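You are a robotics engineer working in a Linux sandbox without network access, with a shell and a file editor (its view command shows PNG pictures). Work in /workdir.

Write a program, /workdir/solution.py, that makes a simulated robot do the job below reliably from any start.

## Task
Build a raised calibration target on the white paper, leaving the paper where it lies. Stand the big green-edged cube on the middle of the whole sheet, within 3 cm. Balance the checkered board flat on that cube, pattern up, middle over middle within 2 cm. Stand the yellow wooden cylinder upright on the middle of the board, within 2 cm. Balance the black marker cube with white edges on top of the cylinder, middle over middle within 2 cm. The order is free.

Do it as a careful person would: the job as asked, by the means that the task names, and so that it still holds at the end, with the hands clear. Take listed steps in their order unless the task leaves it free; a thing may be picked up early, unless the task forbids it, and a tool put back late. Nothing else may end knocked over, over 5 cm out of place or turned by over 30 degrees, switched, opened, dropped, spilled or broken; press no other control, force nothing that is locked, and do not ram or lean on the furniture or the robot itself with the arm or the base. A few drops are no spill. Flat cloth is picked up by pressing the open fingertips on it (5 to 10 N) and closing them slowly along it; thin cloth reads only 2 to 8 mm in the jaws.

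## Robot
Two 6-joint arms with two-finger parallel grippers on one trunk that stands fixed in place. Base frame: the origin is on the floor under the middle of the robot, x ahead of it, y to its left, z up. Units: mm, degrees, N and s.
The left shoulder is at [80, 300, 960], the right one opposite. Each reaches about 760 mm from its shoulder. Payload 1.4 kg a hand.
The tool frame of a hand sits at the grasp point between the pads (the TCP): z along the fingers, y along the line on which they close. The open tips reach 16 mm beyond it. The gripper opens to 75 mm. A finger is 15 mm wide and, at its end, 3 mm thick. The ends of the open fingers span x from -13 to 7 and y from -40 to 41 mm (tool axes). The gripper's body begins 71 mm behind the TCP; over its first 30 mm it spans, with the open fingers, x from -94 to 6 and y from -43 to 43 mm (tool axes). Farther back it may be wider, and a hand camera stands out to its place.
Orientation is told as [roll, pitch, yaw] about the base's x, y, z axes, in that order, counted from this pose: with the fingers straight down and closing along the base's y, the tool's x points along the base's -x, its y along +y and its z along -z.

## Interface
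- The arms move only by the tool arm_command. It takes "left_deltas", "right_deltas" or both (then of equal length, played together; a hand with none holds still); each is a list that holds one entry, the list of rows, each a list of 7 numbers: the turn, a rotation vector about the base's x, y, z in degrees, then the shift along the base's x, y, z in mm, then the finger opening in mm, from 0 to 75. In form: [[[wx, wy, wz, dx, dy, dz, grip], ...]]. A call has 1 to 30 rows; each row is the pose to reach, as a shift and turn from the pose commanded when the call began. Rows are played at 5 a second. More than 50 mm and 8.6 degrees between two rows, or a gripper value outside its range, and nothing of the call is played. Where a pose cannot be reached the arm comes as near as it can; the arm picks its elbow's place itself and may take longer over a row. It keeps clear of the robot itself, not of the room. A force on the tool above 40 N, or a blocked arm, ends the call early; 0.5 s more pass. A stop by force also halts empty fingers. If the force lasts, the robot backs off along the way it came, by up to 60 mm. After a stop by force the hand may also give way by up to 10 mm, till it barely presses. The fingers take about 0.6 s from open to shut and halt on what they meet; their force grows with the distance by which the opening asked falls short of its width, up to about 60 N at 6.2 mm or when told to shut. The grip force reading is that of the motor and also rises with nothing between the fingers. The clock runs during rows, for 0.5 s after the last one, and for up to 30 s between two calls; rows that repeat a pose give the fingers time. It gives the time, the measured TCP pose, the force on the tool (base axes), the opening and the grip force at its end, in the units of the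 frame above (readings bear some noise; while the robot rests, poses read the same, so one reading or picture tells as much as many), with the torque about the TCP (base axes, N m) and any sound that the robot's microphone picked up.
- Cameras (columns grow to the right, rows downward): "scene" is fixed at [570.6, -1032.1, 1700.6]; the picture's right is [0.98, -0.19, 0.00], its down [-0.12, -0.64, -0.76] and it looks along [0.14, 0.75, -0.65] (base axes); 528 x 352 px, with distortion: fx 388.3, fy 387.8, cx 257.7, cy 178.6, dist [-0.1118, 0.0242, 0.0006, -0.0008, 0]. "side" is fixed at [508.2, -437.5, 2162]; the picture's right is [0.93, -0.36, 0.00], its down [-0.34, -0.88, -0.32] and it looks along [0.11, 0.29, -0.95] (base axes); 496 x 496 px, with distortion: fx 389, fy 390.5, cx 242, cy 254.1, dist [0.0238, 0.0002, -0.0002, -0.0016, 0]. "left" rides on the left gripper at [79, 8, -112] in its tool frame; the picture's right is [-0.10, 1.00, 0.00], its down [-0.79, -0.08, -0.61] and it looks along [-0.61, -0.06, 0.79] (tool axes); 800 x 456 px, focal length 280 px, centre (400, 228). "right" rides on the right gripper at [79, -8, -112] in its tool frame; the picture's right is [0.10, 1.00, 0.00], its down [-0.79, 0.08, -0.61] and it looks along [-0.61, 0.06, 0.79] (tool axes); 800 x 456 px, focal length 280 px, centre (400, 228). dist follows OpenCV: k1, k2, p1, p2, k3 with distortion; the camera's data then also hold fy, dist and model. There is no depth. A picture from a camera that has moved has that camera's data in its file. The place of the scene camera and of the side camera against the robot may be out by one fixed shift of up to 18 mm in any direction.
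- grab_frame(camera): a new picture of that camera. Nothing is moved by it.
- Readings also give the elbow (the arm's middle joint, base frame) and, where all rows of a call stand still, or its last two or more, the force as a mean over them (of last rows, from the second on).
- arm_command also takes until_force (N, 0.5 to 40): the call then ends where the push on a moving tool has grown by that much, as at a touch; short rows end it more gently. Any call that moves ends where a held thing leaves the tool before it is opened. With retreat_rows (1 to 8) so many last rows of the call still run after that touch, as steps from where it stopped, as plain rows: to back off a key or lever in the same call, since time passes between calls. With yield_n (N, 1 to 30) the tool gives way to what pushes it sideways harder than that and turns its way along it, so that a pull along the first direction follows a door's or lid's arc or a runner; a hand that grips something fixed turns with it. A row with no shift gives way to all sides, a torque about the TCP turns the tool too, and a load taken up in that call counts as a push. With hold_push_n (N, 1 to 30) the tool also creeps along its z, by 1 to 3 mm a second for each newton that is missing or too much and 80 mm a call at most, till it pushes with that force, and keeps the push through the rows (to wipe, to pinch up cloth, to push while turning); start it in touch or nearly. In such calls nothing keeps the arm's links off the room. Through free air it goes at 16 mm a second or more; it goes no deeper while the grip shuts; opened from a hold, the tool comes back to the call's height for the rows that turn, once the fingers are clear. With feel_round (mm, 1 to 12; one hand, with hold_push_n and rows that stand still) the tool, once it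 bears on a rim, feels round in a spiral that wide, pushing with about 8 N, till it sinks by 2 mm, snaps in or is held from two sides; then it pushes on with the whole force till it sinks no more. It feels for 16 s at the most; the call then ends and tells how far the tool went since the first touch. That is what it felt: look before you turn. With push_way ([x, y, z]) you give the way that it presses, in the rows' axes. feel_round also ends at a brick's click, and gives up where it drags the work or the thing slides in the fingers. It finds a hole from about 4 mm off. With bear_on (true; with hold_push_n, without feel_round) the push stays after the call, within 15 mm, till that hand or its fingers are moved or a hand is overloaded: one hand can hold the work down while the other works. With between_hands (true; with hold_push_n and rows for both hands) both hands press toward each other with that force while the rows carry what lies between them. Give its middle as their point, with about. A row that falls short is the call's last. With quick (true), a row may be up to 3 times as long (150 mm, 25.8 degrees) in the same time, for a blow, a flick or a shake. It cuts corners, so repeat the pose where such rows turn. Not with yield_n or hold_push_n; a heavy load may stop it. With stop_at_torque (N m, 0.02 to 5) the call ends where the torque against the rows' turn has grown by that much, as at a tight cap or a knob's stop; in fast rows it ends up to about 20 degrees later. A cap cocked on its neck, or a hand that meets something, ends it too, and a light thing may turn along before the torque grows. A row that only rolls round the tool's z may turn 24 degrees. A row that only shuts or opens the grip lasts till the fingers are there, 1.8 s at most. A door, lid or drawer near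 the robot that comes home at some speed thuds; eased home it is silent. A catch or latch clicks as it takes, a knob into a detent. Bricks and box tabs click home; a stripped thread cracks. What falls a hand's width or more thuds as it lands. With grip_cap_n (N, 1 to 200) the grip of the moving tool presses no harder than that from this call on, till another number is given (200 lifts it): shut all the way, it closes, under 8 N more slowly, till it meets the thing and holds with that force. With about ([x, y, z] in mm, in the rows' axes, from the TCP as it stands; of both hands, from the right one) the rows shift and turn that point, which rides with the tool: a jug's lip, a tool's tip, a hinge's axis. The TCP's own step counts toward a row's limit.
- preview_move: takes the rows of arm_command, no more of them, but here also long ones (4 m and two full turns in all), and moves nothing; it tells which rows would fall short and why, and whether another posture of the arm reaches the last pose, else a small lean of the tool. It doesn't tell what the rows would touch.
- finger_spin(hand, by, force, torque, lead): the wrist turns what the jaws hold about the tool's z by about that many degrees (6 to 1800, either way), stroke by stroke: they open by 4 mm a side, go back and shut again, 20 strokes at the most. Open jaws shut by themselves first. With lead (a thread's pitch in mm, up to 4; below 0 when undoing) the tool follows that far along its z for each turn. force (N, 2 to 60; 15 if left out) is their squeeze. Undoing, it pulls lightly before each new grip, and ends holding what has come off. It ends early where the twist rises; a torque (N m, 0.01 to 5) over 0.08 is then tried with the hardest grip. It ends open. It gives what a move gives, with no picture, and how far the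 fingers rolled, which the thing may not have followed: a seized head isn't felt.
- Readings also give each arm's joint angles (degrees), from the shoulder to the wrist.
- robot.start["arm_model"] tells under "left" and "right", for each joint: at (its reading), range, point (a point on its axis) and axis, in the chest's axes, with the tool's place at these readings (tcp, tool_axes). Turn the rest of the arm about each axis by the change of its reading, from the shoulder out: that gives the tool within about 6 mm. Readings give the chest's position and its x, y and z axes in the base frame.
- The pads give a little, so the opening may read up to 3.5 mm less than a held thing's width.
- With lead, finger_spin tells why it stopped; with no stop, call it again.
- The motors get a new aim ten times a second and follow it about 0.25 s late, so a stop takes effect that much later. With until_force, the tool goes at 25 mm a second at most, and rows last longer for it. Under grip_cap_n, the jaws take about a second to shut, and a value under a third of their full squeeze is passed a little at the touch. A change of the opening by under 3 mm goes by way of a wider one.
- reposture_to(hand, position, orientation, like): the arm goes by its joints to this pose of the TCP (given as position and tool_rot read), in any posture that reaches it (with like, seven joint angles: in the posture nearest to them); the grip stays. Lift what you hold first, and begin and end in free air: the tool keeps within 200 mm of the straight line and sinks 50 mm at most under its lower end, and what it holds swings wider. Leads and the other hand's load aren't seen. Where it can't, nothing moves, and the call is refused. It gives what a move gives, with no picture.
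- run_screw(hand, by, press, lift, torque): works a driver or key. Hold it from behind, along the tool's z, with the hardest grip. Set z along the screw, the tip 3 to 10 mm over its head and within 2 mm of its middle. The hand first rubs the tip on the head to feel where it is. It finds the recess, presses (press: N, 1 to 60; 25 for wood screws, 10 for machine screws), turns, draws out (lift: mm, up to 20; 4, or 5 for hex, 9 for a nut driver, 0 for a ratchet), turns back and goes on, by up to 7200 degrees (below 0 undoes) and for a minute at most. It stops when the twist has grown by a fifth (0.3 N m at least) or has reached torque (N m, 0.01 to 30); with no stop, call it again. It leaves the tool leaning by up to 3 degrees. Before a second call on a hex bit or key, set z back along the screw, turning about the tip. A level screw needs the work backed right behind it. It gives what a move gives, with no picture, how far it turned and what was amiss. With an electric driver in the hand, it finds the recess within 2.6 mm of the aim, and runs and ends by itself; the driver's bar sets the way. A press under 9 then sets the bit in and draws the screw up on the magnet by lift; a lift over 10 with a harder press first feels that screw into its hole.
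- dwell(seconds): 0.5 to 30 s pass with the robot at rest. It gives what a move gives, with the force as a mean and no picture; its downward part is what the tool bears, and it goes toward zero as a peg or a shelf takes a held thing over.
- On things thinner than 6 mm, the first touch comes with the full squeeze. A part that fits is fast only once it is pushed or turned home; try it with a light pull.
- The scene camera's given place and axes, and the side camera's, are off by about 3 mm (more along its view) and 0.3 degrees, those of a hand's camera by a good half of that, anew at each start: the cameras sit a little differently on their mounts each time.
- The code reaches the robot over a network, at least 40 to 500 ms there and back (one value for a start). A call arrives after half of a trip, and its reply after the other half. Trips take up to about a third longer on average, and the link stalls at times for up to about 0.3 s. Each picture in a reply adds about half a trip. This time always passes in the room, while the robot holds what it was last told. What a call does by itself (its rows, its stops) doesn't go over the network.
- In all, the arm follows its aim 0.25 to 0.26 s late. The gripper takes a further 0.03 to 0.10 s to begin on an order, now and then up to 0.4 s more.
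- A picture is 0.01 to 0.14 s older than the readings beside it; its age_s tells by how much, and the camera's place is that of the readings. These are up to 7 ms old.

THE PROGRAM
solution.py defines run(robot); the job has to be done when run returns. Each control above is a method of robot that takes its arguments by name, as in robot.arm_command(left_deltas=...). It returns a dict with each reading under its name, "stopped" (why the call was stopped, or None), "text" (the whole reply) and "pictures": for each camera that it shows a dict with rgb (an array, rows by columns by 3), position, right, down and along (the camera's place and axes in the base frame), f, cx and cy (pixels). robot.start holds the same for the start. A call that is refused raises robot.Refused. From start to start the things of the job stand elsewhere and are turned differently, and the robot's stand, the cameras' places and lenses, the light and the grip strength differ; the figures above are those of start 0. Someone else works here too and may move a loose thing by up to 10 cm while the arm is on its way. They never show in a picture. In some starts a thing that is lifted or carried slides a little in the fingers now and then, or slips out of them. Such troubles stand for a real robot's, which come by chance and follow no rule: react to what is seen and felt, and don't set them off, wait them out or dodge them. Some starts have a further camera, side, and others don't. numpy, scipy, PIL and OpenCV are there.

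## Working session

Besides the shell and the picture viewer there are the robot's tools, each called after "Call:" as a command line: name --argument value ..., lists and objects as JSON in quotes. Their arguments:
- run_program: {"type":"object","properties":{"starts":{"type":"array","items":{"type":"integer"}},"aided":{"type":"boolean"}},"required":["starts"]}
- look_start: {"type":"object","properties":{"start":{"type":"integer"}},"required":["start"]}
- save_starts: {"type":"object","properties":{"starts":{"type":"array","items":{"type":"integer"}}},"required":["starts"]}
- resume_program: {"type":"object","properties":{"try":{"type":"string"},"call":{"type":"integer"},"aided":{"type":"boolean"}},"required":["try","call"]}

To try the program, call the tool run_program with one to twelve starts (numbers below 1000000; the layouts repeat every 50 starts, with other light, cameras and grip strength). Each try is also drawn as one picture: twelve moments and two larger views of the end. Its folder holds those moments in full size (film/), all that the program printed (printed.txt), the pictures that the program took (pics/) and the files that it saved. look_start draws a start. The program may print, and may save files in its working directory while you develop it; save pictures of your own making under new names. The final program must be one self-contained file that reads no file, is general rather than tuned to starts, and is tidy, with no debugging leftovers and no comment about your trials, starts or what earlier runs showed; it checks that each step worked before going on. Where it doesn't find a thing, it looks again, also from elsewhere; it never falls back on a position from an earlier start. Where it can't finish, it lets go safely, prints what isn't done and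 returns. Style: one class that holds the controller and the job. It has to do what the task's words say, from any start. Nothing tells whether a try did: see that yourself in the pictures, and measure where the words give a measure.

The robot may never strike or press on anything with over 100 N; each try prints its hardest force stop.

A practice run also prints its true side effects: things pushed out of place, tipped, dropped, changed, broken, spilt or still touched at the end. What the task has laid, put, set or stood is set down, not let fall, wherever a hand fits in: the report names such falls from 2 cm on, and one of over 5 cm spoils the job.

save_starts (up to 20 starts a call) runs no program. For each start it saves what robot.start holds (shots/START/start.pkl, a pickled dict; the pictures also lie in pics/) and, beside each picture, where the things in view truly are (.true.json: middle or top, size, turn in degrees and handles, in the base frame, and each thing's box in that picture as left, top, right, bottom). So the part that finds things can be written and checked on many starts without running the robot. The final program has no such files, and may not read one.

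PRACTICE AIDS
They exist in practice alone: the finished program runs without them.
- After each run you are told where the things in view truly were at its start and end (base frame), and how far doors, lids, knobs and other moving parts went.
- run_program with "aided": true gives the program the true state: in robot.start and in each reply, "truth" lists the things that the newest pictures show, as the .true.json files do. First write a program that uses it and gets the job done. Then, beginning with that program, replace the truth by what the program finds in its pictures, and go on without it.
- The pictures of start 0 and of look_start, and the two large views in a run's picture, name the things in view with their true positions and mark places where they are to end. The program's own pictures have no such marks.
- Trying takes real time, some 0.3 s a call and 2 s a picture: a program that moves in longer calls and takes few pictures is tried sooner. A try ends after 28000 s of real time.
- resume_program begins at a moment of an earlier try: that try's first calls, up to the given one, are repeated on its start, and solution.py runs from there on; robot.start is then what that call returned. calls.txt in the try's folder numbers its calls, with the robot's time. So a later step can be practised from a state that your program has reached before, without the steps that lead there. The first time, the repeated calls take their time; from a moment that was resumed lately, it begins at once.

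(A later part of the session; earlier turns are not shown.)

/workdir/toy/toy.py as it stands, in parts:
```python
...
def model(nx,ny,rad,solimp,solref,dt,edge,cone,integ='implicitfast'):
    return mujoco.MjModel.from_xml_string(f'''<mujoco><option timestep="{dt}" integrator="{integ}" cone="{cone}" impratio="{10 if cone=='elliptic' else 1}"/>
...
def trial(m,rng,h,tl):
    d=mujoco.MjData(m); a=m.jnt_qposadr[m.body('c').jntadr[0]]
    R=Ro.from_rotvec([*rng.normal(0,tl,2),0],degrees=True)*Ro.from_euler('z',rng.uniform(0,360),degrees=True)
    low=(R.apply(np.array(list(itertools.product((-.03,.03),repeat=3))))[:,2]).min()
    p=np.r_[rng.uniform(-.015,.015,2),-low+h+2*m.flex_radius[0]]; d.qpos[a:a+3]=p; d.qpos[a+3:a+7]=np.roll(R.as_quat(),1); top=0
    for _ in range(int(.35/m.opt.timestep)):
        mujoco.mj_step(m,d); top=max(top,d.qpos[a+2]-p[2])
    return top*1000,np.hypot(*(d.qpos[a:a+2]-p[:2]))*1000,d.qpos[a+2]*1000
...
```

```bash
cd /workdir/toy; cat > toy3.py <<'E'
from toy import *
from multiprocessing import Pool
def job(a):
    (nx,ny),si,cone,solver,it,noslip,ccd=a; rng=np.random.default_rng(0)
    m=model(nx,ny,.00025,si,.004,.002,.004,cone); m.opt.solver=solver; m.opt.iterations=it; m.opt.noslip_iterations=noslip
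    if ccd: m.opt.disableflags|=int(mujoco.mjtDisableBit.mjDSBL_NATIVECCD)
    t=time.time(); r=np.array([trial(m,rng,.003,.7) for _ in range(20)])
    print(a,'pops',(r[:,0]>3).sum(),'max',r.max(0).round(1),'z',np.median(r[:,2]).round(2),'%.0fs'%(time.time()-t),flush=True)
with Pool(2) as p: p.map(job,list(itertools.product([(9,7)],['.99 .999 .001','.999 .9999 .0001'],['elliptic'],[1,2],[5,30],[0,3],[0,1])),1)
E
timeout 500 python toy3.py 2>&1 | grep -v WARN | grep -v '^$' | tail -40
```

```text
((9, 7), '.99 .999 .001', 'elliptic', 1, 5, 0, 1) pops 20 max [395.   18.1  38.2] z 36.68 0s
((9, 7), '.99 .999 .001', 'elliptic', 1, 5, 0, 0) pops 20 max [395.   18.1  38.2] z 36.68 0s
((9, 7), '.99 .999 .001', 'elliptic', 1, 5, 3, 0) pops 20 max [419.6  18.1  37.4] z 36.94 1s
((9, 7), '.99 .999 .001', 'elliptic', 1, 5, 3, 1) pops 20 max [419.6  18.1  37.4] z 36.94 1s
((9, 7), '.99 .999 .001', 'elliptic', 1, 30, 0, 0) pops 7 max [ 76.9 234.4  42.4] z 30.0 1s
((9, 7), '.99 .999 .001', 'elliptic', 1, 30, 0, 1) pops 7 max [ 76.9 234.4  42.4] z 30.0 1s
((9, 7), '.99 .999 .001', 'elliptic', 1, 30, 3, 0) pops 13 max [207.4 222.5 222.7] z 30.82 1s
((9, 7), '.99 .999 .001', 'elliptic', 1, 30, 3, 1) pops 13 max [207.4 222.5 222.7] z 30.82 1s
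((9, 7), '.99 .999 .001', 'elliptic', 2, 5, 0, 0) pops 9 max [ 255.5 1156.5  281.3] z 30.0 2s
((9, 7), '.99 .999 .001', 'elliptic', 2, 5, 0, 1) pops 9 max [ 255.5 1156.5  281.3] z 30.0 2s
((9, 7), '.99 .999 .001', 'elliptic', 2, 5, 3, 0) pops 9 max [3560.7 2625.5 3595.1] z 30.04 4s
((9, 7), '.99 .999 .001', 'elliptic', 2, 5, 3, 1) pops 9 max [3560.7 2625.5 3595.1] z 30.04 4s
((9, 7), '.99 .999 .001', 'elliptic', 2, 30, 0, 0) pops 0 max [ 0.   0.7 30. ] z 30.0 8s
((9, 7), '.99 .999 .001', 'elliptic', 2, 30, 0, 1) pops 0 max [ 0.   0.7 30. ] z 30.0 8s
((9, 7), '.99 .999 .001', 'elliptic', 2, 30, 3, 0) pops 0 max [ 0.   0.7 30. ] z 30.0 9s
((9, 7), '.99 .999 .001', 'elliptic', 2, 30, 3, 1) pops 0 max [ 0.   0.7 30. ] z 30.0 9s
((9, 7), '.999 .9999 .0001', 'elliptic', 1, 5, 0, 0) pops 20 max [682.3  18.1  35.9] z 34.0 0s
((9, 7), '.999 .9999 .0001', 'elliptic', 1, 5, 0, 1) pops 20 max [682.3  18.1  35.9] z 34.0 0s
((9, 7), '.999 .9999 .0001', 'elliptic', 1, 5, 3, 0) pops 20 max [1675.5   18.1   39.4] z 38.04 1s
((9, 7), '.999 .9999 .0001', 'elliptic', 1, 5, 3, 1) pops 20 max [1675.5   18.1   39.4] z 38.04 1s
((9, 7), '.999 .9999 .0001', 'elliptic', 1, 30, 0, 0) pops 14 max [1940.7 2063.  1974.6] z 30.07 0s
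((9, 7), '.999 .9999 .0001', 'elliptic', 1, 30, 0, 1) pops 14 max [1940.7 2063.  1974.6] z 30.07 0s
((9, 7), '.999 .9999 .0001', 'elliptic', 1, 30, 3, 0) pops 11 max [2340.7  602.7 2375. ] z 30.0 1s
((9, 7), '.999 .9999 .0001', 'elliptic', 1, 30, 3, 1) pops 11 max [2340.7  602.7 2375. ] z 30.0 1s
((9, 7), '.999 .9999 .0001', 'elliptic', 2, 5, 0, 0) pops 14 max [27224.4 13429.6 27258.2] z 47.31 1s
((9, 7), '.999 .9999 .0001', 'elliptic', 2, 5, 0, 1) pops 14 max [27224.4 13429.6 27258.2] z 47.31 1s
((9, 7), '.999 .9999 .0001', 'elliptic', 2, 5, 3, 0) pops 14 max [3711.4 5544.5 3745.4] z 83.7 1s
((9, 7), '.999 .9999 .0001', 'elliptic', 2, 5, 3, 1) pops 14 max [3711.4 5544.5 3745.4] z 83.7 1s
((9, 7), '.999 .9999 .0001', 'elliptic', 2, 30, 0, 0) pops 0 max [ 0.   2.4 30.5] z 30.37 26s
((9, 7), '.999 .9999 .0001', 'elliptic', 2, 30, 0, 1) pops 0 max [ 0.   2.4 30.5] z 30.37 27s
((9, 7), '.999 .9999 .0001', 'elliptic', 2, 30, 3, 0) pops 0 max [ 0.   1.9 30.4] z 30.39 27s
((9, 7), '.999 .9999 .0001', 'elliptic', 2, 30, 3, 1) pops 0 max [ 0.   1.9 30.4] z 30.39 27s
```

```bash
cd /workdir/dev; ls -la; wc -l p*.py; cat mk.sh
```

```text
total 608
drwxr-xr-x 7 agent agent  4096 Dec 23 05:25 .
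drwxr-xr-x 9 agent agent  4096 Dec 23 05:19 ..
-rw-r--r-- 1 agent agent  1312 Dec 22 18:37 a1.py
-rw-r--r-- 1 agent agent  1288 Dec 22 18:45 a2.py
-rw-r--r-- 1 agent agent  1912 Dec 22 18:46 a3.py
-rw-r--r-- 1 agent agent   955 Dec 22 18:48 a4.py
-rw-r--r-- 1 agent agent  1630 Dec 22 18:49 a5.py
-rw-r--r-- 1 agent agent  1184 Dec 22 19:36 a6.py
-rw-r--r-- 1 agent agent  1013 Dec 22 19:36 a7.py
-rw-r--r-- 1 agent agent  1899 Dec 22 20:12 b1.py
-rw-r--r-- 1 agent agent  1467 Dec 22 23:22 b2.py
-rw-r--r-- 1 agent agent   983 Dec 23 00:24 c1.py
-rw-r--r-- 1 agent agent   663 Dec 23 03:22 c10.py
-rw-r--r-- 1 agent agent  1319 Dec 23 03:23 c11.py
-rw-r--r-- 1 agent agent   997 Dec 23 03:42 c12.py
-rw-r--r-- 1 agent agent  1367 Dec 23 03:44 c13.py
-rw-r--r-- 1 agent agent  1439 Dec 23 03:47 c14.py
-rw-r--r-- 1 agent agent  1935 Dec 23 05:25 c15.py
-rw-r--r-- 1 agent agent  1524 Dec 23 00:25 c2.py
-rw-r--r-- 1 agent agent  1069 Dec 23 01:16 c3.py
-rw-r--r-- 1 agent agent   933 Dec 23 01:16 c4.py
-rw-r--r-- 1 agent agent   720 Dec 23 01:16 c5.py
-rw-r--r-- 1 agent agent  1000 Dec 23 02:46 c6.py
-rw-r--r-- 1 agent agent   719 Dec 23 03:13 c7.py
-rw-r--r-- 1 agent agent   818 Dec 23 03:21 c8.py
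-rw-r--r-- 1 agent agent  2144 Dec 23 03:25 c9.py
-rw-r--r-- 1 agent agent  4827 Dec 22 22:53 devwrap.py
-rw-r--r-- 1 agent agent   955 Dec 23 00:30 droptest.py
-rw-r--r-- 1 agent agent  1160 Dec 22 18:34 e1.py
-rw-r--r-- 1 agent agent  1168 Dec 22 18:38 e2.py
-rw-r--r-- 1 agent agent  1645 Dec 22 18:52 e3.py
-rw-r--r-- 1 agent agent  1141 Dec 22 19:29 e4.py
-rw-r--r-- 1 agent agent 41595 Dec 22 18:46 err.pkl
-rw-r--r-- 1 agent agent 85492 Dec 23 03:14 final_028.py
-rw-r--r-- 1 agent agent  3523 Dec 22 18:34 kin0.py
-rw-r--r-- 1 agent agent 87850 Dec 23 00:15 last_dev.py
-rw-r--r-- 1 agent agent  2824 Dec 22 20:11 load.py
-rw-r--r-- 1 agent agent   683 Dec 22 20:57 m1.py
-rw-r--r-- 1 agent agent   839 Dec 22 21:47 m2.py
-rw-r--r-- 1 agent agent   721 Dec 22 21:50 m3.py
-rw-r--r-- 1 agent agent   697 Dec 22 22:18 m4.py
-rw-r--r-- 1 agent agent  1781 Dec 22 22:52 m5.py
-rw-r--r-- 1 agent agent   795 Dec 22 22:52 m6.py
-rw-r--r-- 1 agent agent   175 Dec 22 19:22 mk.sh
-rw-r--r-- 1 agent agent   382 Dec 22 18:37 mont.py
drwxr-xr-x 2 agent agent  4096 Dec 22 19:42 old
drwxr-xr-x 2 agent agent  4096 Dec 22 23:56 old2
drwxr-xr-x 2 agent agent  4096 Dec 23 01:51 old3
drwxr-xr-x 2 agent agent  4096 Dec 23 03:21 old4
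drwxr-xr-x 2 agent agent  4096 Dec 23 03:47 old5
-rw-r--r-- 1 agent agent 15505 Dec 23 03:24 p1_geometry.py
-rw-r--r-- 1 agent agent 16282 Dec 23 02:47 p2_vision.py
-rw-r--r-- 1 agent agent 12775 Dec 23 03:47 p3_sense.py
-rw-r--r-- 1 agent agent 18350 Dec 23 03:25 p4_plan.py
-rw-r--r-- 1 agent agent  7429 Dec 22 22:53 p5_move.py
-rw-r--r-- 1 agent agent 16301 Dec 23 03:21 p6_job.py
-rw-r--r-- 1 agent agent 44608 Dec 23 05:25 pops.npy
-rw-r--r-- 1 agent agent   776 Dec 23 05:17 pops.py
-rw-r--r-- 1 agent agent  2812 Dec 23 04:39 poptest.py
-rw-r--r-- 1 agent agent   726 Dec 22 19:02 t1.py
-rw-r--r-- 1 agent agent   972 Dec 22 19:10 t2.py
-rw-r--r-- 1 agent agent   626 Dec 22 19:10 t3.py
-rw-r--r-- 1 agent agent  1056 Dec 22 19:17 t4.py
-rw-r--r-- 1 agent agent  1583 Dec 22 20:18 t5.py
-rw-r--r-- 1 agent agent  1146 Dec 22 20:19 t6.py
-rw-r--r-- 1 agent agent   496 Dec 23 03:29 tiptest.py
-rw-r--r-- 1 agent agent  5353 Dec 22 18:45 vis0.py
-rw-r--r-- 1 agent agent   711 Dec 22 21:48 x1.py
-rw-r--r-- 1 agent agent  1120 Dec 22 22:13 x2.py
-rw-r--r-- 1 agent agent  2218 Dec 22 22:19 x3.py
-rw-r--r-- 1 agent agent   391 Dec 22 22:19 x3h.py
-rw-r--r-- 1 agent agent  1832 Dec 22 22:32 x4.py
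  346 p1_geometry.py
  311 p2_vision.py
  251 p3_sense.py
  295 p4_plan.py
  125 p5_move.py
  325 p6_job.py
   13 pops.py
   44 poptest.py
 1710 total
cd /workdir/dev; cat p[0-9]_*.py > ../solution.py; [ "$1" = final ] || cat devwrap.py >> ../solution.py; python -c "import ast;ast.parse(open('/workdir/solution.py').read())"
```

```bash
cd /workdir/dev; cat p1_geometry.py p2_vision.py
```

```text
"""Builds a raised calibration target on the paper: green cube, board, cylinder, marker cube.

The hand cameras fit edge models of the things. One Kalman filter joins these fits into the
things' places and into each arm's calibration. Grips and routes are chosen by searching a
kinematic and collision model. The board is too wide for the jaws, so it is first drawn over the
bench's front edge and then taken by its rim.

Units are mm and degrees. A pose is a 4 x 4 matrix in the base frame; most functions also take
stacks of poses.
"""
from itertools import product

import cv2
import numpy as np
from scipy.spatial.transform import Rotation

# ---------------------------------------------------------------- the things

BENCH_Z = 860.0
NEAREST_EDGE = 280.0
LAYERS = ("green", "board", "cylinder", "marker")
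SIZE = {
    "paper": np.array([279.4, 215.9, 0.5]),
    "board": np.array([150.0, 110.0, 18.0]),
    "green": np.array([60.0, 60.0, 60.0]),
    "marker": np.array([50.0, 50.0, 50.0]),
    "cylinder": np.array([36.0, 36.0, 70.0]),
    "blue": np.array([40.0, 40.0, 40.0]),
}
LABEL = {"paper": "paper", "board": "checkered board", "green": "green cube",
         "marker": "marker cube", "cylinder": "cylinder", "blue": "blue cube"}
WEIGHT = {"green": 1.4, "board": 2.0, "cylinder": 0.45, "marker": 1.0}  # N
SUPPORT = dict(zip(LAYERS, ("paper",) + LAYERS))
ALLOWED_OFFSET = {"green": 30.0, "board": 20.0, "cylinder": 20.0, "marker": 20.0}
WANTED_OFFSET = {"green": 25.0, "board": 11.0, "cylinder": 11.0, "marker": 11.0}

# Where a hand's camera looks first (y counts toward the hand's own side), and where it searches.
SURVEY_POINTS = [(480, 280), (620, 250), (580, 60), (470, 80)]
SEARCH_POINTS = [(x, y) for y in (0, -200, 200, -400, 400) for x in (420, 570, 720)]

# ---------------------------------------------------------------- the robot

SIDE = {"left": 1, "right": -1}
OTHER = {"left": "right", "right": "left"}
OPEN = 75.0
SHOULDER, UPPER_ARM, FOREARM, WRIST_LINK, FOREARM_BEND = 20.0, 264.0, 252.2, 73.9, 13.77
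LEAST_FOLD = 10.0  # The elbow is never straightened further.
TCP_TO_WRIST = np.array([-43.6, 0.0, -166.6])
JOINT_LOW = np.array([-110.0, -80.0, 20.0, -88.0, -88.0, -118.0])
JOINT_HIGH = np.array([110.0, 118.0, 172.0, 88.0, 88.0, 118.0])
COMPLIANCE = np.array([0.72, 0.72, 0.72, 5.7, 5.7, 5.7])  # degrees per N m
IDLE_LAG = np.array([0.2, 0.0, 0.15, 0.2, 0.28, 0.27])
LAG_PER_LEVER = np.array([0.0, 1.7, 0.85, 2.5, 2.5, 0.0])
HAND_MIDDLE = np.array([-30.0, 0.0, -100.0])
BERTH = 28.0  # The room that is left round a travelling hand.
ARM_BERTH = 100.0  # The radius of the room that is left to the other arm.
PLATFORM_MIDDLE, PLATFORM_HALF = np.array([20.0, 0.0, 835.0]), np.array([150.0, 425.0, 27.0])
FINGERS_DOWN = np.diag([-1.0, 1.0, -1.0, 1.0])

# Spheres (x, y, z, radius) in the tool frame; a finger's y counts from its inner face.
FINGER_SPHERES = np.array(
    [(x, 2.5, z, 2.5) for x in (-10.5, -3, 4.5) for z in (13.5, 0)]
    + [(x, 4, -15, 4) for x in (-15, -6, 3)] + [(x, 7, -32, 7) for x in (-30, -15, 0)]
    + [(x, 10, -48, 10) for x in (-52, -28, -3)] + [(x, 13, -62, 13) for x in (-78, -54, -30, -6)])
BODY_SPHERES = np.array(
    [(x, y, -86, 17) for x in (-79, -44, -9) for y in (-33, 0, 33)]
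    + [(-44, 0, z, 32) for z in (-115, -142, -167)] + [(x, 0, -120, 7) for x in (5, 30, 55)])
CAMERA_SPHERE = {hand: (85, 8 * side, -120, 18) for hand, side in SIDE.items()}
HAND_OUTLINE = np.array([(0, 0, -15), (-45, 0, -85), (-45, 0, -160), (55, 0, -120)])
FOREARM_SPHERES = np.array([(0, 0, z, 40) for z in (-252, -190, -126, -63, 0)])
WRIST_SPHERES = np.array([(0, 0, 35, 35), (45, 0, 0, 35)])
PARKED = {hand: np.array([40.0 * side, -10.0, 105.0, 50.0, 0.0, 0.0]) for hand, side in SIDE.items()}

# How far an arm may be from its readings: joint zeros, base pose, camera mount, joint play.
ARM_SPREAD = np.array([0.6, 0.6, 0.7, 3.0, 2.0, 3.0,
                       9.0, 3.0, 3.0, 0.4, 0.4, 0.1,
                       1.7, 1.7, 1.7, 0.2, 0.2, 0.2,
                       0.1, 0.1, 0.1, 0.15, 0.15, 0.15])
ZEROS, BASE, MOUNT, PLAY = (slice(i, i + 6) for i in (0, 6, 12, 18))

# The filter's state: the errors of both arms, then a small step of each thing's pose.
SLOT = {"left": slice(0, 24), "right": slice(24, 48),
        **{name: slice(48 + 6 * i, 54 + 6 * i) for i, name in enumerate(SIZE)}}
ANYWHERE, ANYWHERE_FLAT = [60, 60, 60, 30, 30, 30], [60, 60, 0.4, 0.25, 0.25, 30]


# ---------------------------------------------------------------- poses and kinematics

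def about(axis, degrees):
    """Turn about the axis "x", "y" or "z"."""
    angle = np.radians(np.asarray(degrees, float))
    i, j = {"x": (1, 2), "y": (2, 0), "z": (0, 1)}[axis]
    pose = np.tile(np.eye(4), angle.shape + (1, 1))
    pose[..., i, i] = pose[..., j, j] = np.cos(angle)
    pose[..., j, i], pose[..., i, j] = np.sin(angle), -np.sin(angle)
    return pose


def shift(vector):
    vector = np.asarray(vector, float)
    pose = np.tile(np.eye(4), vector.shape[:-1] + (1, 1))
    pose[..., :3, 3] = vector
    return pose


def rise(height):
    return shift(np.multiply.outer(height, [0.0, 0.0, 1.0]))


def inverse(pose):
    return np.linalg.inv(pose)


def carry_points(pose, points):
    return points @ np.swapaxes(pose[..., :3, :3], -1, -2) + pose[..., None, :3, 3]


def nudged(pose, step):
    """The pose shifted by step[:3] and turned about its own origin by the vector step[3:]."""
    result = pose.copy()
    result[:3, 3] += step[:3]
    result[:3, :3] = cv2.Rodrigues(np.radians(step[3:]))[0] @ pose[:3, :3]
    return result


def step_between(start, end):
    """The step for which nudged(start, step) is end."""
    turn = Rotation.from_matrix(end[:3, :3] @ start[:3, :3].T).as_rotvec(degrees=True)
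    return np.r_[end[:3, 3] - start[:3, 3], turn]


def distance(a, b):
    return float(np.linalg.norm(a[:3, 3] - b[:3, 3]))


def bearing(vector):
    return np.degrees(np.arctan2(vector[..., 1], vector[..., 0]))


def tilt(pose):
    return float(np.degrees(np.arccos(np.clip(pose[2, 2], -1, 1))))


def pointing(heading, pitch, roll=0.0):
    """Tool orientation: pitch 0 is straight down, 90 is level along the heading."""
    return about("z", heading) @ about("y", -np.asarray(pitch)) @ about("z", roll) @ FINGERS_DOWN


def read_pose(reply, hand):
    turn = np.eye(4)
    turn[:3, :3] = Rotation.from_euler("xyz", reply[f"{hand}_tool_rot"], degrees=True).as_matrix()
    return shift(reply[f"{hand}_position"]) @ turn @ FINGERS_DOWN


def arm_frames(joints):
    """Poses of elbow, forearm's end, wrist and tool, seen from the arm's foot."""
    swing, shoulder, elbow, pitch, yaw, roll = np.moveaxis(joints, -1, 0)
    upper = about("z", swing) @ shift([SHOULDER, 0, 0]) @ about("y", shoulder) @ rise(UPPER_ARM)
    fore = upper @ about("y", elbow - FOREARM_BEND) @ rise(FOREARM)
    wrist = fore @ about("y", pitch + FOREARM_BEND - 180) @ rise(-WRIST_LINK)
    tool = wrist @ about("x", yaw) @ about("z", roll) @ FINGERS_DOWN @ shift(-TCP_TO_WRIST)
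    return upper, fore, wrist, tool


def arm_joints(tool):
    """Joint angles for a tool pose seen from the arm's foot; too far a pose gives a stretched arm."""
    wrist = (tool @ shift(TCP_TO_WRIST))[..., :3, 3]
    swing = bearing(wrist)
    local = about("z", -swing) @ tool @ FINGERS_DOWN
    yaw = -np.arcsin(np.clip(local[..., 1, 2], -1, 1))
    lean = np.arctan2(local[..., 0, 2], local[..., 2, 2])
    roll = np.arctan2(local[..., 1, 0], local[..., 1, 1])
    out = np.hypot(wrist[..., 0], wrist[..., 1]) - SHOULDER + WRIST_LINK * np.sin(lean)
    up = wrist[..., 2] + WRIST_LINK * np.cos(lean)
    fold = (out ** 2 + up ** 2 - UPPER_ARM ** 2 - FOREARM ** 2) / (2 * UPPER_ARM * FOREARM)
    fold = np.arccos(np.clip(fold, -1, np.cos(np.radians(LEAST_FOLD))))
    shoulder = np.arctan2(out, up) - np.arctan2(FOREARM * np.sin(fold),
                                                UPPER_ARM + FOREARM * np.cos(fold))
    elbow = fold + np.radians(FOREARM_BEND)
    angles = np.degrees([shoulder, elbow, lean + np.pi - shoulder - elbow, yaw, roll])
    return np.stack([swing, *angles], axis=-1)


def levers(joints, point):
    """By how many metres a point of the tool frame rises for a radian of each joint."""
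    up, down = ((arm_frames(joints[..., None, :] + step)[-1] @ shift(point))[..., 2, 3]
                for step in (np.eye(6), -np.eye(6)))
    return (up - down) / np.radians(2) / 1000


def joint_lag(joints):
    """How far friction lets each joint trail its command; it grows with the weight that the joint bears."""
    return IDLE_LAG + LAG_PER_LEVER * np.abs(levers(joints, HAND_MIDDLE))


def load_sag(joints, name, grip):
    """How far each joint must be sent on to bear a held thing's weight."""
    return COMPLIANCE * WEIGHT[name] * levers(joints, inverse(grip)[:3, 3])


def within_limits(joints):
    return np.clip(joints, JOINT_LOW + 1, JOINT_HIGH - 1)


def joint_path(*stops):
    """Joint angles in small steps through the stops."""
    legs = [np.linspace(a, b, int(np.abs(b - a).max() / 1.5) + 2)[1:] for a, b in zip(stops, stops[1:])]
    return np.vstack([stops[0], *legs])


def joint_margin(joints):
    """The least way that a joint has left; for the elbow, 3 mm of spare reach count as a degree."""
    fold = np.radians(joints[..., 2] - FOREARM_BEND)
    spare_reach = (UPPER_ARM + FOREARM) * (1 - np.cos(fold / 2))
    return np.minimum(np.minimum(joints - JOINT_LOW, JOINT_HIGH - joints).min(axis=-1), spare_reach / 3 - 1)


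def straight_line(start, end, spacing):
    step = step_between(start, end)
    count = int(max(np.linalg.norm(step[:3]) / spacing, np.linalg.norm(step[3:]) / 4)) + 1
    return np.array([nudged(start, step * t) for t in np.linspace(0, 1, count + 1)])


FOOT = {hand: shift([60.0, 300.0 * side, 960.0]) for hand, side in SIDE.items()}


# ---------------------------------------------------------------- shapes

CUBE_TURNS = np.array([face @ about("z", spin) for spin in (0, 90, 180, 270) for face in (
    np.eye(4), about("x", 90), about("x", -90), about("y", 90), about("y", -90), about("x", 180))])


def corners(name):
    if name != "cylinder":
        return np.array(list(product((-0.5, 0.5), repeat=3))) * SIZE[name]
    angles = np.radians(np.arange(0, 360, 10))
    return np.array([(np.cos(a), np.sin(a), end) for a in angles for end in (-1, 1)]) * SIZE[name] / 2


def skin(name):
    """Points spread over a thing's surface."""
    axes = [np.linspace(-size / 2, size / 2, int(size / 28) + 2) for size in SIZE[name]]
    points = np.array(list(product(*axes)))
    if name == "cylinder":
        points[:, :2] *= SIZE[name][0] / 2 / np.maximum(np.hypot(*points.T[:2]), 1)[:, None]
    return points


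def box_distance(points, half):
    outside = np.abs(points) - half
    return np.linalg.norm(np.maximum(outside, 0), axis=-1) + np.minimum(outside.max(axis=-1), 0)


def thing_distance(name, pose, points):
    local = (points - pose[:3, 3]) @ pose[:3, :3]
    if name == "cylinder":
        local = np.stack([np.hypot(local[..., 0], local[..., 1]), local[..., 2]], axis=-1)
        return box_distance(local, SIZE[name][1:] / 2)
    return box_distance(local, SIZE[name] / 2)


def likest(name, pose, model):
    """Of the poses in which the thing looks just the same, the one turned most like model."""
    if name == "cylinder":
        axis = pose[:3, 2] * (1 if pose[:3, 2] @ model[:3, 2] >= 0 else -1)
        turn = Rotation.align_vectors([axis], [model[:3, 2]])[0].as_rotvec(degrees=True)
        return nudged(model, np.r_[pose[:3, 3] - model[:3, 3], turn])
    turns = {"board": np.eye(4)[None], "paper": about("z", [0, 180])}.get(name, CUBE_TURNS)
    options = pose @ turns
    return options[np.argmax((options[:, :3, :3] * model[:3, :3]).sum(axis=(1, 2)))]


def standing(name, place, yaw, level):
    return shift([place[0], place[1], level + SIZE[name][2] / 2]) @ about("z", yaw)


def top_of(name, pose):
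    return float(carry_points(pose, corners(name))[:, 2].max())


def bottom_of(name, pose):
    return float(carry_points(pose, corners(name))[:, 2].min())


# ---------------------------------------------------------------- grips

RIM_DEPTH = 16.0  # So far inside the board's rim the TCP goes.
PAD_CORNERS = np.array(list(product((-9, 6), [0], (0, 14))))


def block_grips(*seats):
    """Tool poses in an upright thing's frame with the jaws closing level, and what each costs.

    A seat is the TCP's height over the middle and how far it stays short of it.
    """
    choices = list(product(seats, range(-40, 96, 4)))
    return (np.array([rise(height) @ pointing(0, pitch) @ rise(-short) for (height, short), pitch in choices]),
            np.array([0.004 * height + 0.02 * short + 0.001 * abs(pitch - 30)
                      for (height, short), pitch in choices]))


def rim_grips():
    """Tool poses in the board's frame with the jaws round its rim, and what each costs."""
    half = SIZE["board"] / 2 - [RIM_DEPTH, RIM_DEPTH, 9]
    grips, costs = [], []
    for x, y, heading, roll in product(np.linspace(-1, 1, 7), np.linspace(-1, 1, 5), range(0, 360, 15), (-90, 90)):
        grip = shift(half * [x, y, 0]) @ pointing(heading, 90, roll)
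        middle = inverse(grip)[:3, 3]
        parts = np.vstack([BODY_SPHERES, CAMERA_SPHERE["left"]])
        room = box_distance(carry_points(grip, parts[:, :3]), SIZE["board"] / 2) - parts[:, 3]
        pad = box_distance(carry_points(grip, PAD_CORNERS), SIZE["board"] / 2 + [0, 0, 50])
        if max(abs(x), abs(y)) == 1 and room.min() > 12 and pad.max() < -3 and middle[2] > 0:
            grips.append(grip)
            costs.append(0.002 * np.linalg.norm(middle) + 0.003 * abs(middle[0]))
    return np.array(grips), np.array(costs)


GRIPS = {"green": block_grips((3, 0), (13, 0), (13, 10), (15, 20)), "marker": block_grips((3, 0), (10, 0), (10, 7)),
         "cylinder": block_grips((8, 0), (20, 0), (12, 8), (22, 7), (30, 9)), "board": rim_grips()}
GRIP_WIDTH = {"green": 60.0, "board": 18.0, "cylinder": 36.0, "marker": 50.0}
APPROACH_WIDTH = {"green": OPEN, "board": 52.0, "cylinder": OPEN, "marker": OPEN}
LEAST_EASE = 0.1  # A plan that comes nearer to an obstacle or a joint's end is not carried out.
BACK_OFF, LIFT, HOVER = 60.0, 30.0, 10.0
FOOTHOLD = 16.0  # So far behind the bench's edge the overhanging board's middle stays.
HOOK_HEIGHT, HOOK_GAP, HOOK_LIFT = 5.0, 12.0, 50.0
LAST_PULL = 40.0  # With so much of the pull left, the board is looked at again.
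FINGERTIP = np.array([7.0, 0.0, 16.0])
SIGHT = np.array([-0.30, 0.0, 0.95])  # Along this the hand camera sees past the fingers.
FAST, CARRYING, SLOW, CREEPING = 40.0, 26.0, 12.0, 5.0  # mm a row


def alike_frames(name, pose):
    """The frames in which a resting cube or cylinder may be gripped with the jaws closing level."""
    pose = likest(name, pose, np.eye(4))
    if name != "cylinder":
        return pose @ about("z", range(0, 360, 90))
    if tilt(pose) < 45:
        return pose @ about("z", range(0, 360, 8))
    return shift(pose[:3, 3]) @ np.array([about("z", bearing(pose[:3, 2]) + end) @ about("y", 90) @ about("z", spin)
< truncated lines 340-369 >
...i, j, flip in product(range(-2, 3), range(-2, 3), (0, 1))
                   if (i + j + flip) % 2 == 0 and abs(i) + abs(j) <= 2]


def frame_edges(middle, half, spacing, outward, gap):
    """Edge samples round a rectangle: point, way to the brighter side, face normal, spacing, gap.

    The gap is how far off the edge may be searched before a like one comes.
    """
    rows = []
    for axis, side in product((0, 1), (-1, 1)):
        count = max(2, round(2 * half[1 - axis] / spacing))
        for along in (np.arange(count) + 0.5) / count * 2 - 1:
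            point, way = np.array(middle, float), np.zeros(3)
            point[axis] += side * half[axis]
            point[1 - axis] += along * (half[1 - axis] - 1)
            way[axis] = side * outward
            rows.append([*point, *way, 0, 0, 1, spacing, gap])
    return np.array(rows)


def cube_print(name, squares):
    face = np.vstack([frame_edges((0, 0, SIZE[name][2] / 2), (half, half), 4, outward, gap)
                      for half, outward, gap in squares])
    return np.vstack([np.hstack([face[:, i:i + 3] @ turn[:3, :3].T for i in (0, 3, 6)] + [face[:, 9:]])
                      for turn in CUBE_TURNS[:6]])


PRINTED = {
    "paper": ("white", frame_edges((0, 0, 0), SIZE["paper"] / 2, 8, -1, 60)),
    "board": ("grey", np.vstack([frame_edges((15 * i - 52.5, 15 * j - 24, 9), (7.5, 7.5), 7, 1, 12)
                                 for i in range(8) for j in range(5) if (i + j) % 2 == 0])),
    "green": ("grey", cube_print("green", [(16, 1, 5), (20, -1, 4.5)])),
    "marker": ("grey", cube_print("marker", [(21, 1, 6)])),
}


def picture_pose(picture):
    pose = shift(picture["position"])
    axes = np.array([picture["right"], picture["down"], picture["along"]], float).T
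    pose[:3, :3] = Rotation.from_matrix(axes).as_matrix()
    return pose


def project(view, points):
    """Pixels and depths of points in the base frame."""
    local = (points - view["pose"][:3, 3]) @ view["pose"][:3, :3]
    return local[..., :2] / np.maximum(local[..., 2:], 1) * view["f"] + view["centre"], local[..., 2]


def sample(image, pixels):
    pixels = np.atleast_2d(pixels[..., 0]).astype("f4"), np.atleast_2d(pixels[..., 1]).astype("f4")
    return cv2.remap(image, *pixels, cv2.INTER_LINEAR, borderMode=cv2.BORDER_REPLICATE)


def make_view(picture, mount, opening):
    """A hand camera's picture as channels, with a mask of what its own hand leaves free."""
    rgb = cv2.GaussianBlur(picture["rgb"].astype("f4"), (0, 0), 0.7)
    r, g, b = np.moveaxis(rgb, -1, 0)
    warm = np.maximum(r, g)
    view = {
        "f": picture["f"], "centre": np.array([picture["cx"], picture["cy"]]) - 0.5,
        "pose": mount, "mount": mount, "opening": opening,
        "rgb": rgb, "grey": 70 * np.log(rgb.mean(axis=2) + 12), "white": rgb.min(axis=2), "dark": 255 - rgb.max(axis=2),
        "pale": 120 * np.minimum((b + 8) / (warm + 8), 1),
        "green": 150 * np.maximum((g - np.maximum(r, b)) / (g + 20), -0.1),
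        "blue": 150 * np.maximum((b - warm) / (b + 20), -0.1),
        "yellow": 250 * np.maximum((np.minimum(r, g) - b) / (warm + 20), 0.3),
    }
    finger = np.array([(7, 0, 17), (-13, 0, 17), (7, 4, 17), (7, 27, -58), (7, 27, -75),
                       (7, 0, -75), (-85, 0, -60)]) + [0, opening / 2, 0]
    body = np.array(list(product((-94, 7), (-60, 60), (-125, -62))))
    hidden = np.zeros(rgb.shape[:2], np.uint8)
    for part in (finger, finger * [1, -1, 1], body):
        cv2.fillConvexPoly(hidden, cv2.convexHull(project(view, part)[0].astype(np.int32)), 1)
    hidden[[0, -1]] = hidden[:, [0, -1]] = 1
    view["free"] = 1 - cv2.dilate(hidden, np.ones((9, 9), np.uint8))
    wood = (view["free"] > 0) & (r > g * 1.15) & (g > b * 1.5) & (r > 80)
    view["wood"] = {key: float(np.median(view[key][wood])) if wood.any() else 0.0
                    for key in ("white", "dark", "pale", "yellow")}
    return view


def mask_spheres(view, middles, radii):
    """Marks what these spheres may hide as not free."""
    for pixel, depth, radius in zip(*project(view, middles), radii):
        if depth > 20:
            cv2.circle(view["free"], tuple(pixel.astype(int).tolist()), int(view["f"] * (radius + 4) / depth), 0, -1)


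def in_sight(view, points, name=None):
    """Which points lie in the picture, behind neither the hand nor another thing."""
    pixels, depth = project(view, points)
    in_hand = carry_points(view["mount"] @ inverse(view["pose"]), points)
    in_jaws = box_distance(in_hand, np.array([60, view["opening"] / 2 + 2, 55])) < 0
    visible = (depth > 20) & ((sample(view["free"], pixels).reshape(depth.shape) > 0) | in_jaws)
    for other, pose in view["things"].items():
        if other not in (name, "paper"):
            local = (points - pose[:3, 3]) @ pose[:3, :3]
            ray = (view["pose"][:3, 3] - points) @ pose[:3, :3] + 1e-9
            half = SIZE[other] / 2 + [1.5, 1.5, -2]
            near, far = np.sort([(-half - local) / ray, (half - local) / ray], axis=0)
            visible &= np.maximum(near.max(axis=-1), 0) >= np.minimum(far.min(axis=-1), 1)
    return visible


def printed_edges(view, name, pose):
    """Visible samples of the print: point, normal in the picture, and length, gap and probe in pixels."""
    table = PRINTED[name][1]
    points = carry_points(pose, table[:, :3])
    way, facing = table[:, 3:6] @ pose[:3, :3].T, table[:, 6:9] @ pose[:3, :3].T
    ray = view["pose"][:3, 3] - points
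    pixels = project(view, points)[0]
    along = project(view, points + np.cross(way, facing))[0] - pixels
    length = np.linalg.norm(along, axis=1) + 1e-9
    normals = along[:, ::-1] * [1, -1] / length[:, None]
    across = (normals * (project(view, points + way)[0] - pixels)).sum(axis=1)
    gaps = np.abs(across) * table[:, 10]
    keep = ((ray * facing).sum(axis=1) > 0.12 * np.linalg.norm(ray, axis=1)) & (gaps > 2.2)
    edges = np.column_stack([points, normals * np.sign(across)[:, None], length * table[:, 9], gaps,
                             np.minimum(gaps / 4, 3)])
    return edges[keep & in_sight(view, points, name)]


def outline_edges(view, name, pose):
    """Visible samples of the silhouette (of the board: its white top), in the same form."""
    points = carry_points(pose, corners(name)[1::2] if name == "board" else corners(name))
    pixels, depth = project(view, points)
    if depth.min() < 20:
        return np.empty((0, 8))
    hull = cv2.convexHull(pixels.astype("f4"), returnPoints=False).ravel()
    rows, probe = [], np.clip(4 * view["f"] / depth.mean(), 2.5, 9)
    for i, j in zip(hull, np.roll(hull, 1)):
        along = pixels[j] - pixels[i]
        length = np.hypot(*along) + 1e-9
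        normal = np.array([along[1], -along[0]]) / length
        normal *= np.sign(normal @ (pixels.mean(axis=0) - pixels[i]))
        count = min(int(length / 5) + 1, 30)
        rows += [[*(points[i] + (points[j] - points[i]) * (k + 0.5) / count), *normal, length / count, 40, probe]
                 for k in range(count)]
    edges = np.array(rows)
    return edges[in_sight(view, edges[:, :3], name)]


def match_edges(view, channel, edges, reach):
    """How far along its normal each sample finds its edge in the picture; nan where it finds none.

    An edge lies where the colour changes fastest. The channel has to climb across it, unless it
    is a clear silhouette. That climb is the second row of the result.
    """
    if not len(edges):
        return np.empty((2, 0))
    offsets = np.arange(-reach - 1, reach + 1.01, 0.5)
    normals, gaps, probes = edges[:, None, 3:5], edges[:, 6:7], edges[:, None, 7:]
    pixels = project(view, edges[:, :3])[0][:, None] + normals * offsets[:, None]
    colour = sample(view["rgb"], pixels)
    slope = np.linalg.norm(colour[:, 2:] - colour[:, :-2], axis=-1)
    before, here, after = slope[:, :-2], slope[:, 1:-1], slope[:, 2:]
    pixels, offsets = pixels[:, 2:-2], offsets[2:-2]
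    climb = (sample(view[channel], pixels + normals * probes)
             - sample(view[channel], pixels - normals * np.minimum(probes, 3)))
    plausible = (climb > LEAST_CLIMB) | ((here > CLEAR_SLOPE) & (climb > -LEAST_CLIMB) & (channel in HUES))
    peak = (here >= before) & (here >= after) & (here > LEAST_SLOPE) & plausible & (np.abs(offsets) <= gaps)
    merit = peak * np.maximum(climb, LEAST_CLIMB) * np.sqrt(here) * np.exp(-0.5 * (offsets / reach) ** 2)
    best = np.arange(len(edges)), merit.argmax(axis=1)
    bend = np.minimum((before - 2 * here + after)[best], -1e-3)
    found = np.where(peak[best], offsets[best[1]] + 0.25 * (before - after)[best] / bend, np.nan)
    return np.array([found, climb[best]])


def edge_sets(view, name, pose):
    """Channel and samples of a thing's edges; the set that proves the thing best comes first."""
    sets = [(PRINTED[name][0], printed_edges(view, name, pose))] if name in PRINTED else []
    if name in OUTLINE_CHANNEL:
        sets.append((OUTLINE_CHANNEL[name], outline_edges(view, name, pose)))
    return sets


def fit_pose(view, name, guess, spread, reach):
    """Fits a thing's edges to the picture, searching from `reach` pixels down to two.

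    Gives the pose, its information matrix and its judgement. `spread` is the guess's covariance.
    """
    pose, prior, information = guess, np.linalg.inv(spread), np.zeros((6, 6))
    reaches = [r for r in (30, 22, 16, 12, 9, 6, 4) if r <= reach] + [3, 2, 2]
    for reach in reaches:
        sets = edge_sets(view, name, pose)
        if len(sets) == 2 and reach > 8 and len(sets[1][1]) > 10:
            sets = sets[1:]
        edges = np.vstack([edges for _, edges in sets])
        found = np.concatenate([match_edges(view, *each, reach)[0] for each in sets])
        trust = np.concatenate([np.full(len(e), 0.1 if k else 1.0) for k, (_, e) in enumerate(sets)])
        trust *= np.minimum(edges[:, 5] / 5, 1)
        edges, trust, found = (a[np.isfinite(found)] for a in (edges, trust, found))
        if len(edges) < 8:
            return None
        pixels, depth = project(view, edges[:, :3])
        normals = edges[:, 3:5]
        outward = (normals * (pixels - view["centre"])).sum(axis=1)
        gain = np.column_stack([normals * view["f"], -outward]) / depth[:, None] @ view["pose"][:3, :3].T
        gain = np.hstack([gain, np.radians(np.cross(edges[:, :3] - pose[:3, 3], gain))])
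        noise, step = max(0.6, reach / 4), np.zeros(6)
        for softness in (3, 1.5, 1):
            weight = trust / (noise ** 2 + ((found - gain @ step) / softness) ** 2)
            information = gain.T @ (gain * weight[:, None])
            step = np.linalg.solve(information + prior,
                                   gain.T @ (weight * found) + prior @ step_between(pose, guess))
        pose = nudged(pose, step)
    return {"pose": pose, "information": information, **judge_pose(view, name, pose)}


def judge_pose(view, name, pose):
    """The share of a thing's edges that the picture bears out, their length, and a merit to compare by."""
    slack = max(1.2, 0.6 * view["f"] / distance(pose, view["pose"]))
    shares, lengths, merit = [], [], 0.0
    for k, (channel, edges) in enumerate(edge_sets(view, name, pose)):
        found, climb = match_edges(view, channel, edges, 3)
        good = edges[:, 5] * (np.abs(found) < slack + 0.8 * k) / (edges[:, 5].sum() + 1e-9)
        shares.append(good.sum())
        lengths.append(edges[:, 5].sum())
        merit += (0.5 if k else 1) * good @ (1 + np.tanh(climb / 150))
        if channel == "green" or (channel in HUES and not k):
            shares[0] *= good @ (climb > LEAST_CLIMB) > 0.3
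    return {"share": shares[0], "merit": merit, "length": lengths[0]}


def convincing(fit, share):
    return fit is not None and fit["share"] >= share and fit["length"] >= 100


def best_fit(fits, share):
    return max((fit for fit in fits if convincing(fit, share)), key=lambda fit: fit["merit"], default=None)


def part_in_sight(view, name, pose):
    return in_sight(view, carry_points(pose, skin(name)), name).mean()


def vacated(view, name, pose):
    """Whether the picture, taken from near by and above the bench, shows that a thing is not at this pose."""
    if distance(pose, view["pose"]) > 300 or view["pose"][2, 3] < BENCH_Z + 25:
        return False
    verdict = judge_pose(view, name, pose)
    return part_in_sight(view, name, pose) > 0.7 and verdict["length"] > 150 and verdict["share"] < 0.15


def blob_middles(view, name, channel, height):
    """Places at this height where the picture has a patch of about the thing's colour and size."""
    wood = view["wood"]
    level = {"white": wood["white"] * 1.3 + 55, "dark": 255 - (255 - wood["dark"]) * 0.5,
             "pale": wood["pale"] + 30, "yellow": wood["yellow"] + 28, "green": 15, "blue": 25}[channel]
    mask = ((view[channel] > level) & (view["free"] > 0)).astype(np.uint8)
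    if channel != "white":
        mask = cv2.morphologyEx(mask, cv2.MORPH_CLOSE, np.ones((9, 9), np.uint8))
    mask = cv2.morphologyEx(mask, cv2.MORPH_OPEN, np.ones((3, 3), np.uint8))
    camera, places = view["pose"], []
    for contour in cv2.findContours(mask, cv2.RETR_EXTERNAL, cv2.CHAIN_APPROX_SIMPLE)[0]:
        hull = cv2.convexHull(contour)[:, 0]
        rays = np.column_stack([(hull - view["centre"]) / view["f"], np.ones(len(hull))]) @ camera[:3, :3].T
        if cv2.contourArea(hull) < 120 or rays[:, 2].max() > -0.03 or camera[2, 3] < height + 10:
            continue
        patch = (camera[:2, 3] + rays[:, :2] * (height - camera[2, 3]) / rays[:, 2:]).astype("f4")
        place = np.r_[cv2.minAreaRect(patch)[0], height]
        whole = project(view, corners(name) + place)[0].astype("f4")
        part = cv2.contourArea(hull) / (cv2.contourArea(cv2.convexHull(whole)) + 1e-9)
        if 0.2 < part < 1.8 and 280 < place[0] < 1000 and abs(place[1]) < 650:
            places.append(place)
    return places


def find_front_edge(view):
    """The x at which the bench's top begins, or None if the picture does not show it well."""
    xs, ys = np.arange(240, 640, 0.5), np.arange(-450, 450, 6.0)
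    points = np.stack(np.meshgrid(xs, ys, [BENCH_Z]), axis=-1)[:, :, 0]
    pixels, depth = project(view, points)
    usable = in_sight(view, points) & (depth < 450)
    wood = sample(view["pale"], pixels) < view["wood"]["pale"] + 11
    samples = []
    for seen, top in zip(usable, wood):
        runs = np.convolve(seen & top, np.ones(30), "valid") == 30
        first = runs.argmax()
        if runs.any() and first >= 30 and seen[first - 30:first].all() and top[first - 30:first].mean() < 0.3:
            samples.append(xs[first])
    if len(samples) < 15:
        return None
    edge = np.median(samples)
    slant = (edge - view["pose"][0, 3]) / (view["pose"][2, 3] - BENCH_Z)
    agreed = np.mean(np.abs(samples - edge) < 3) > 0.7 and abs(slant) < 0.9
    return edge + VENEER * max(slant, 0) if agreed else None
```

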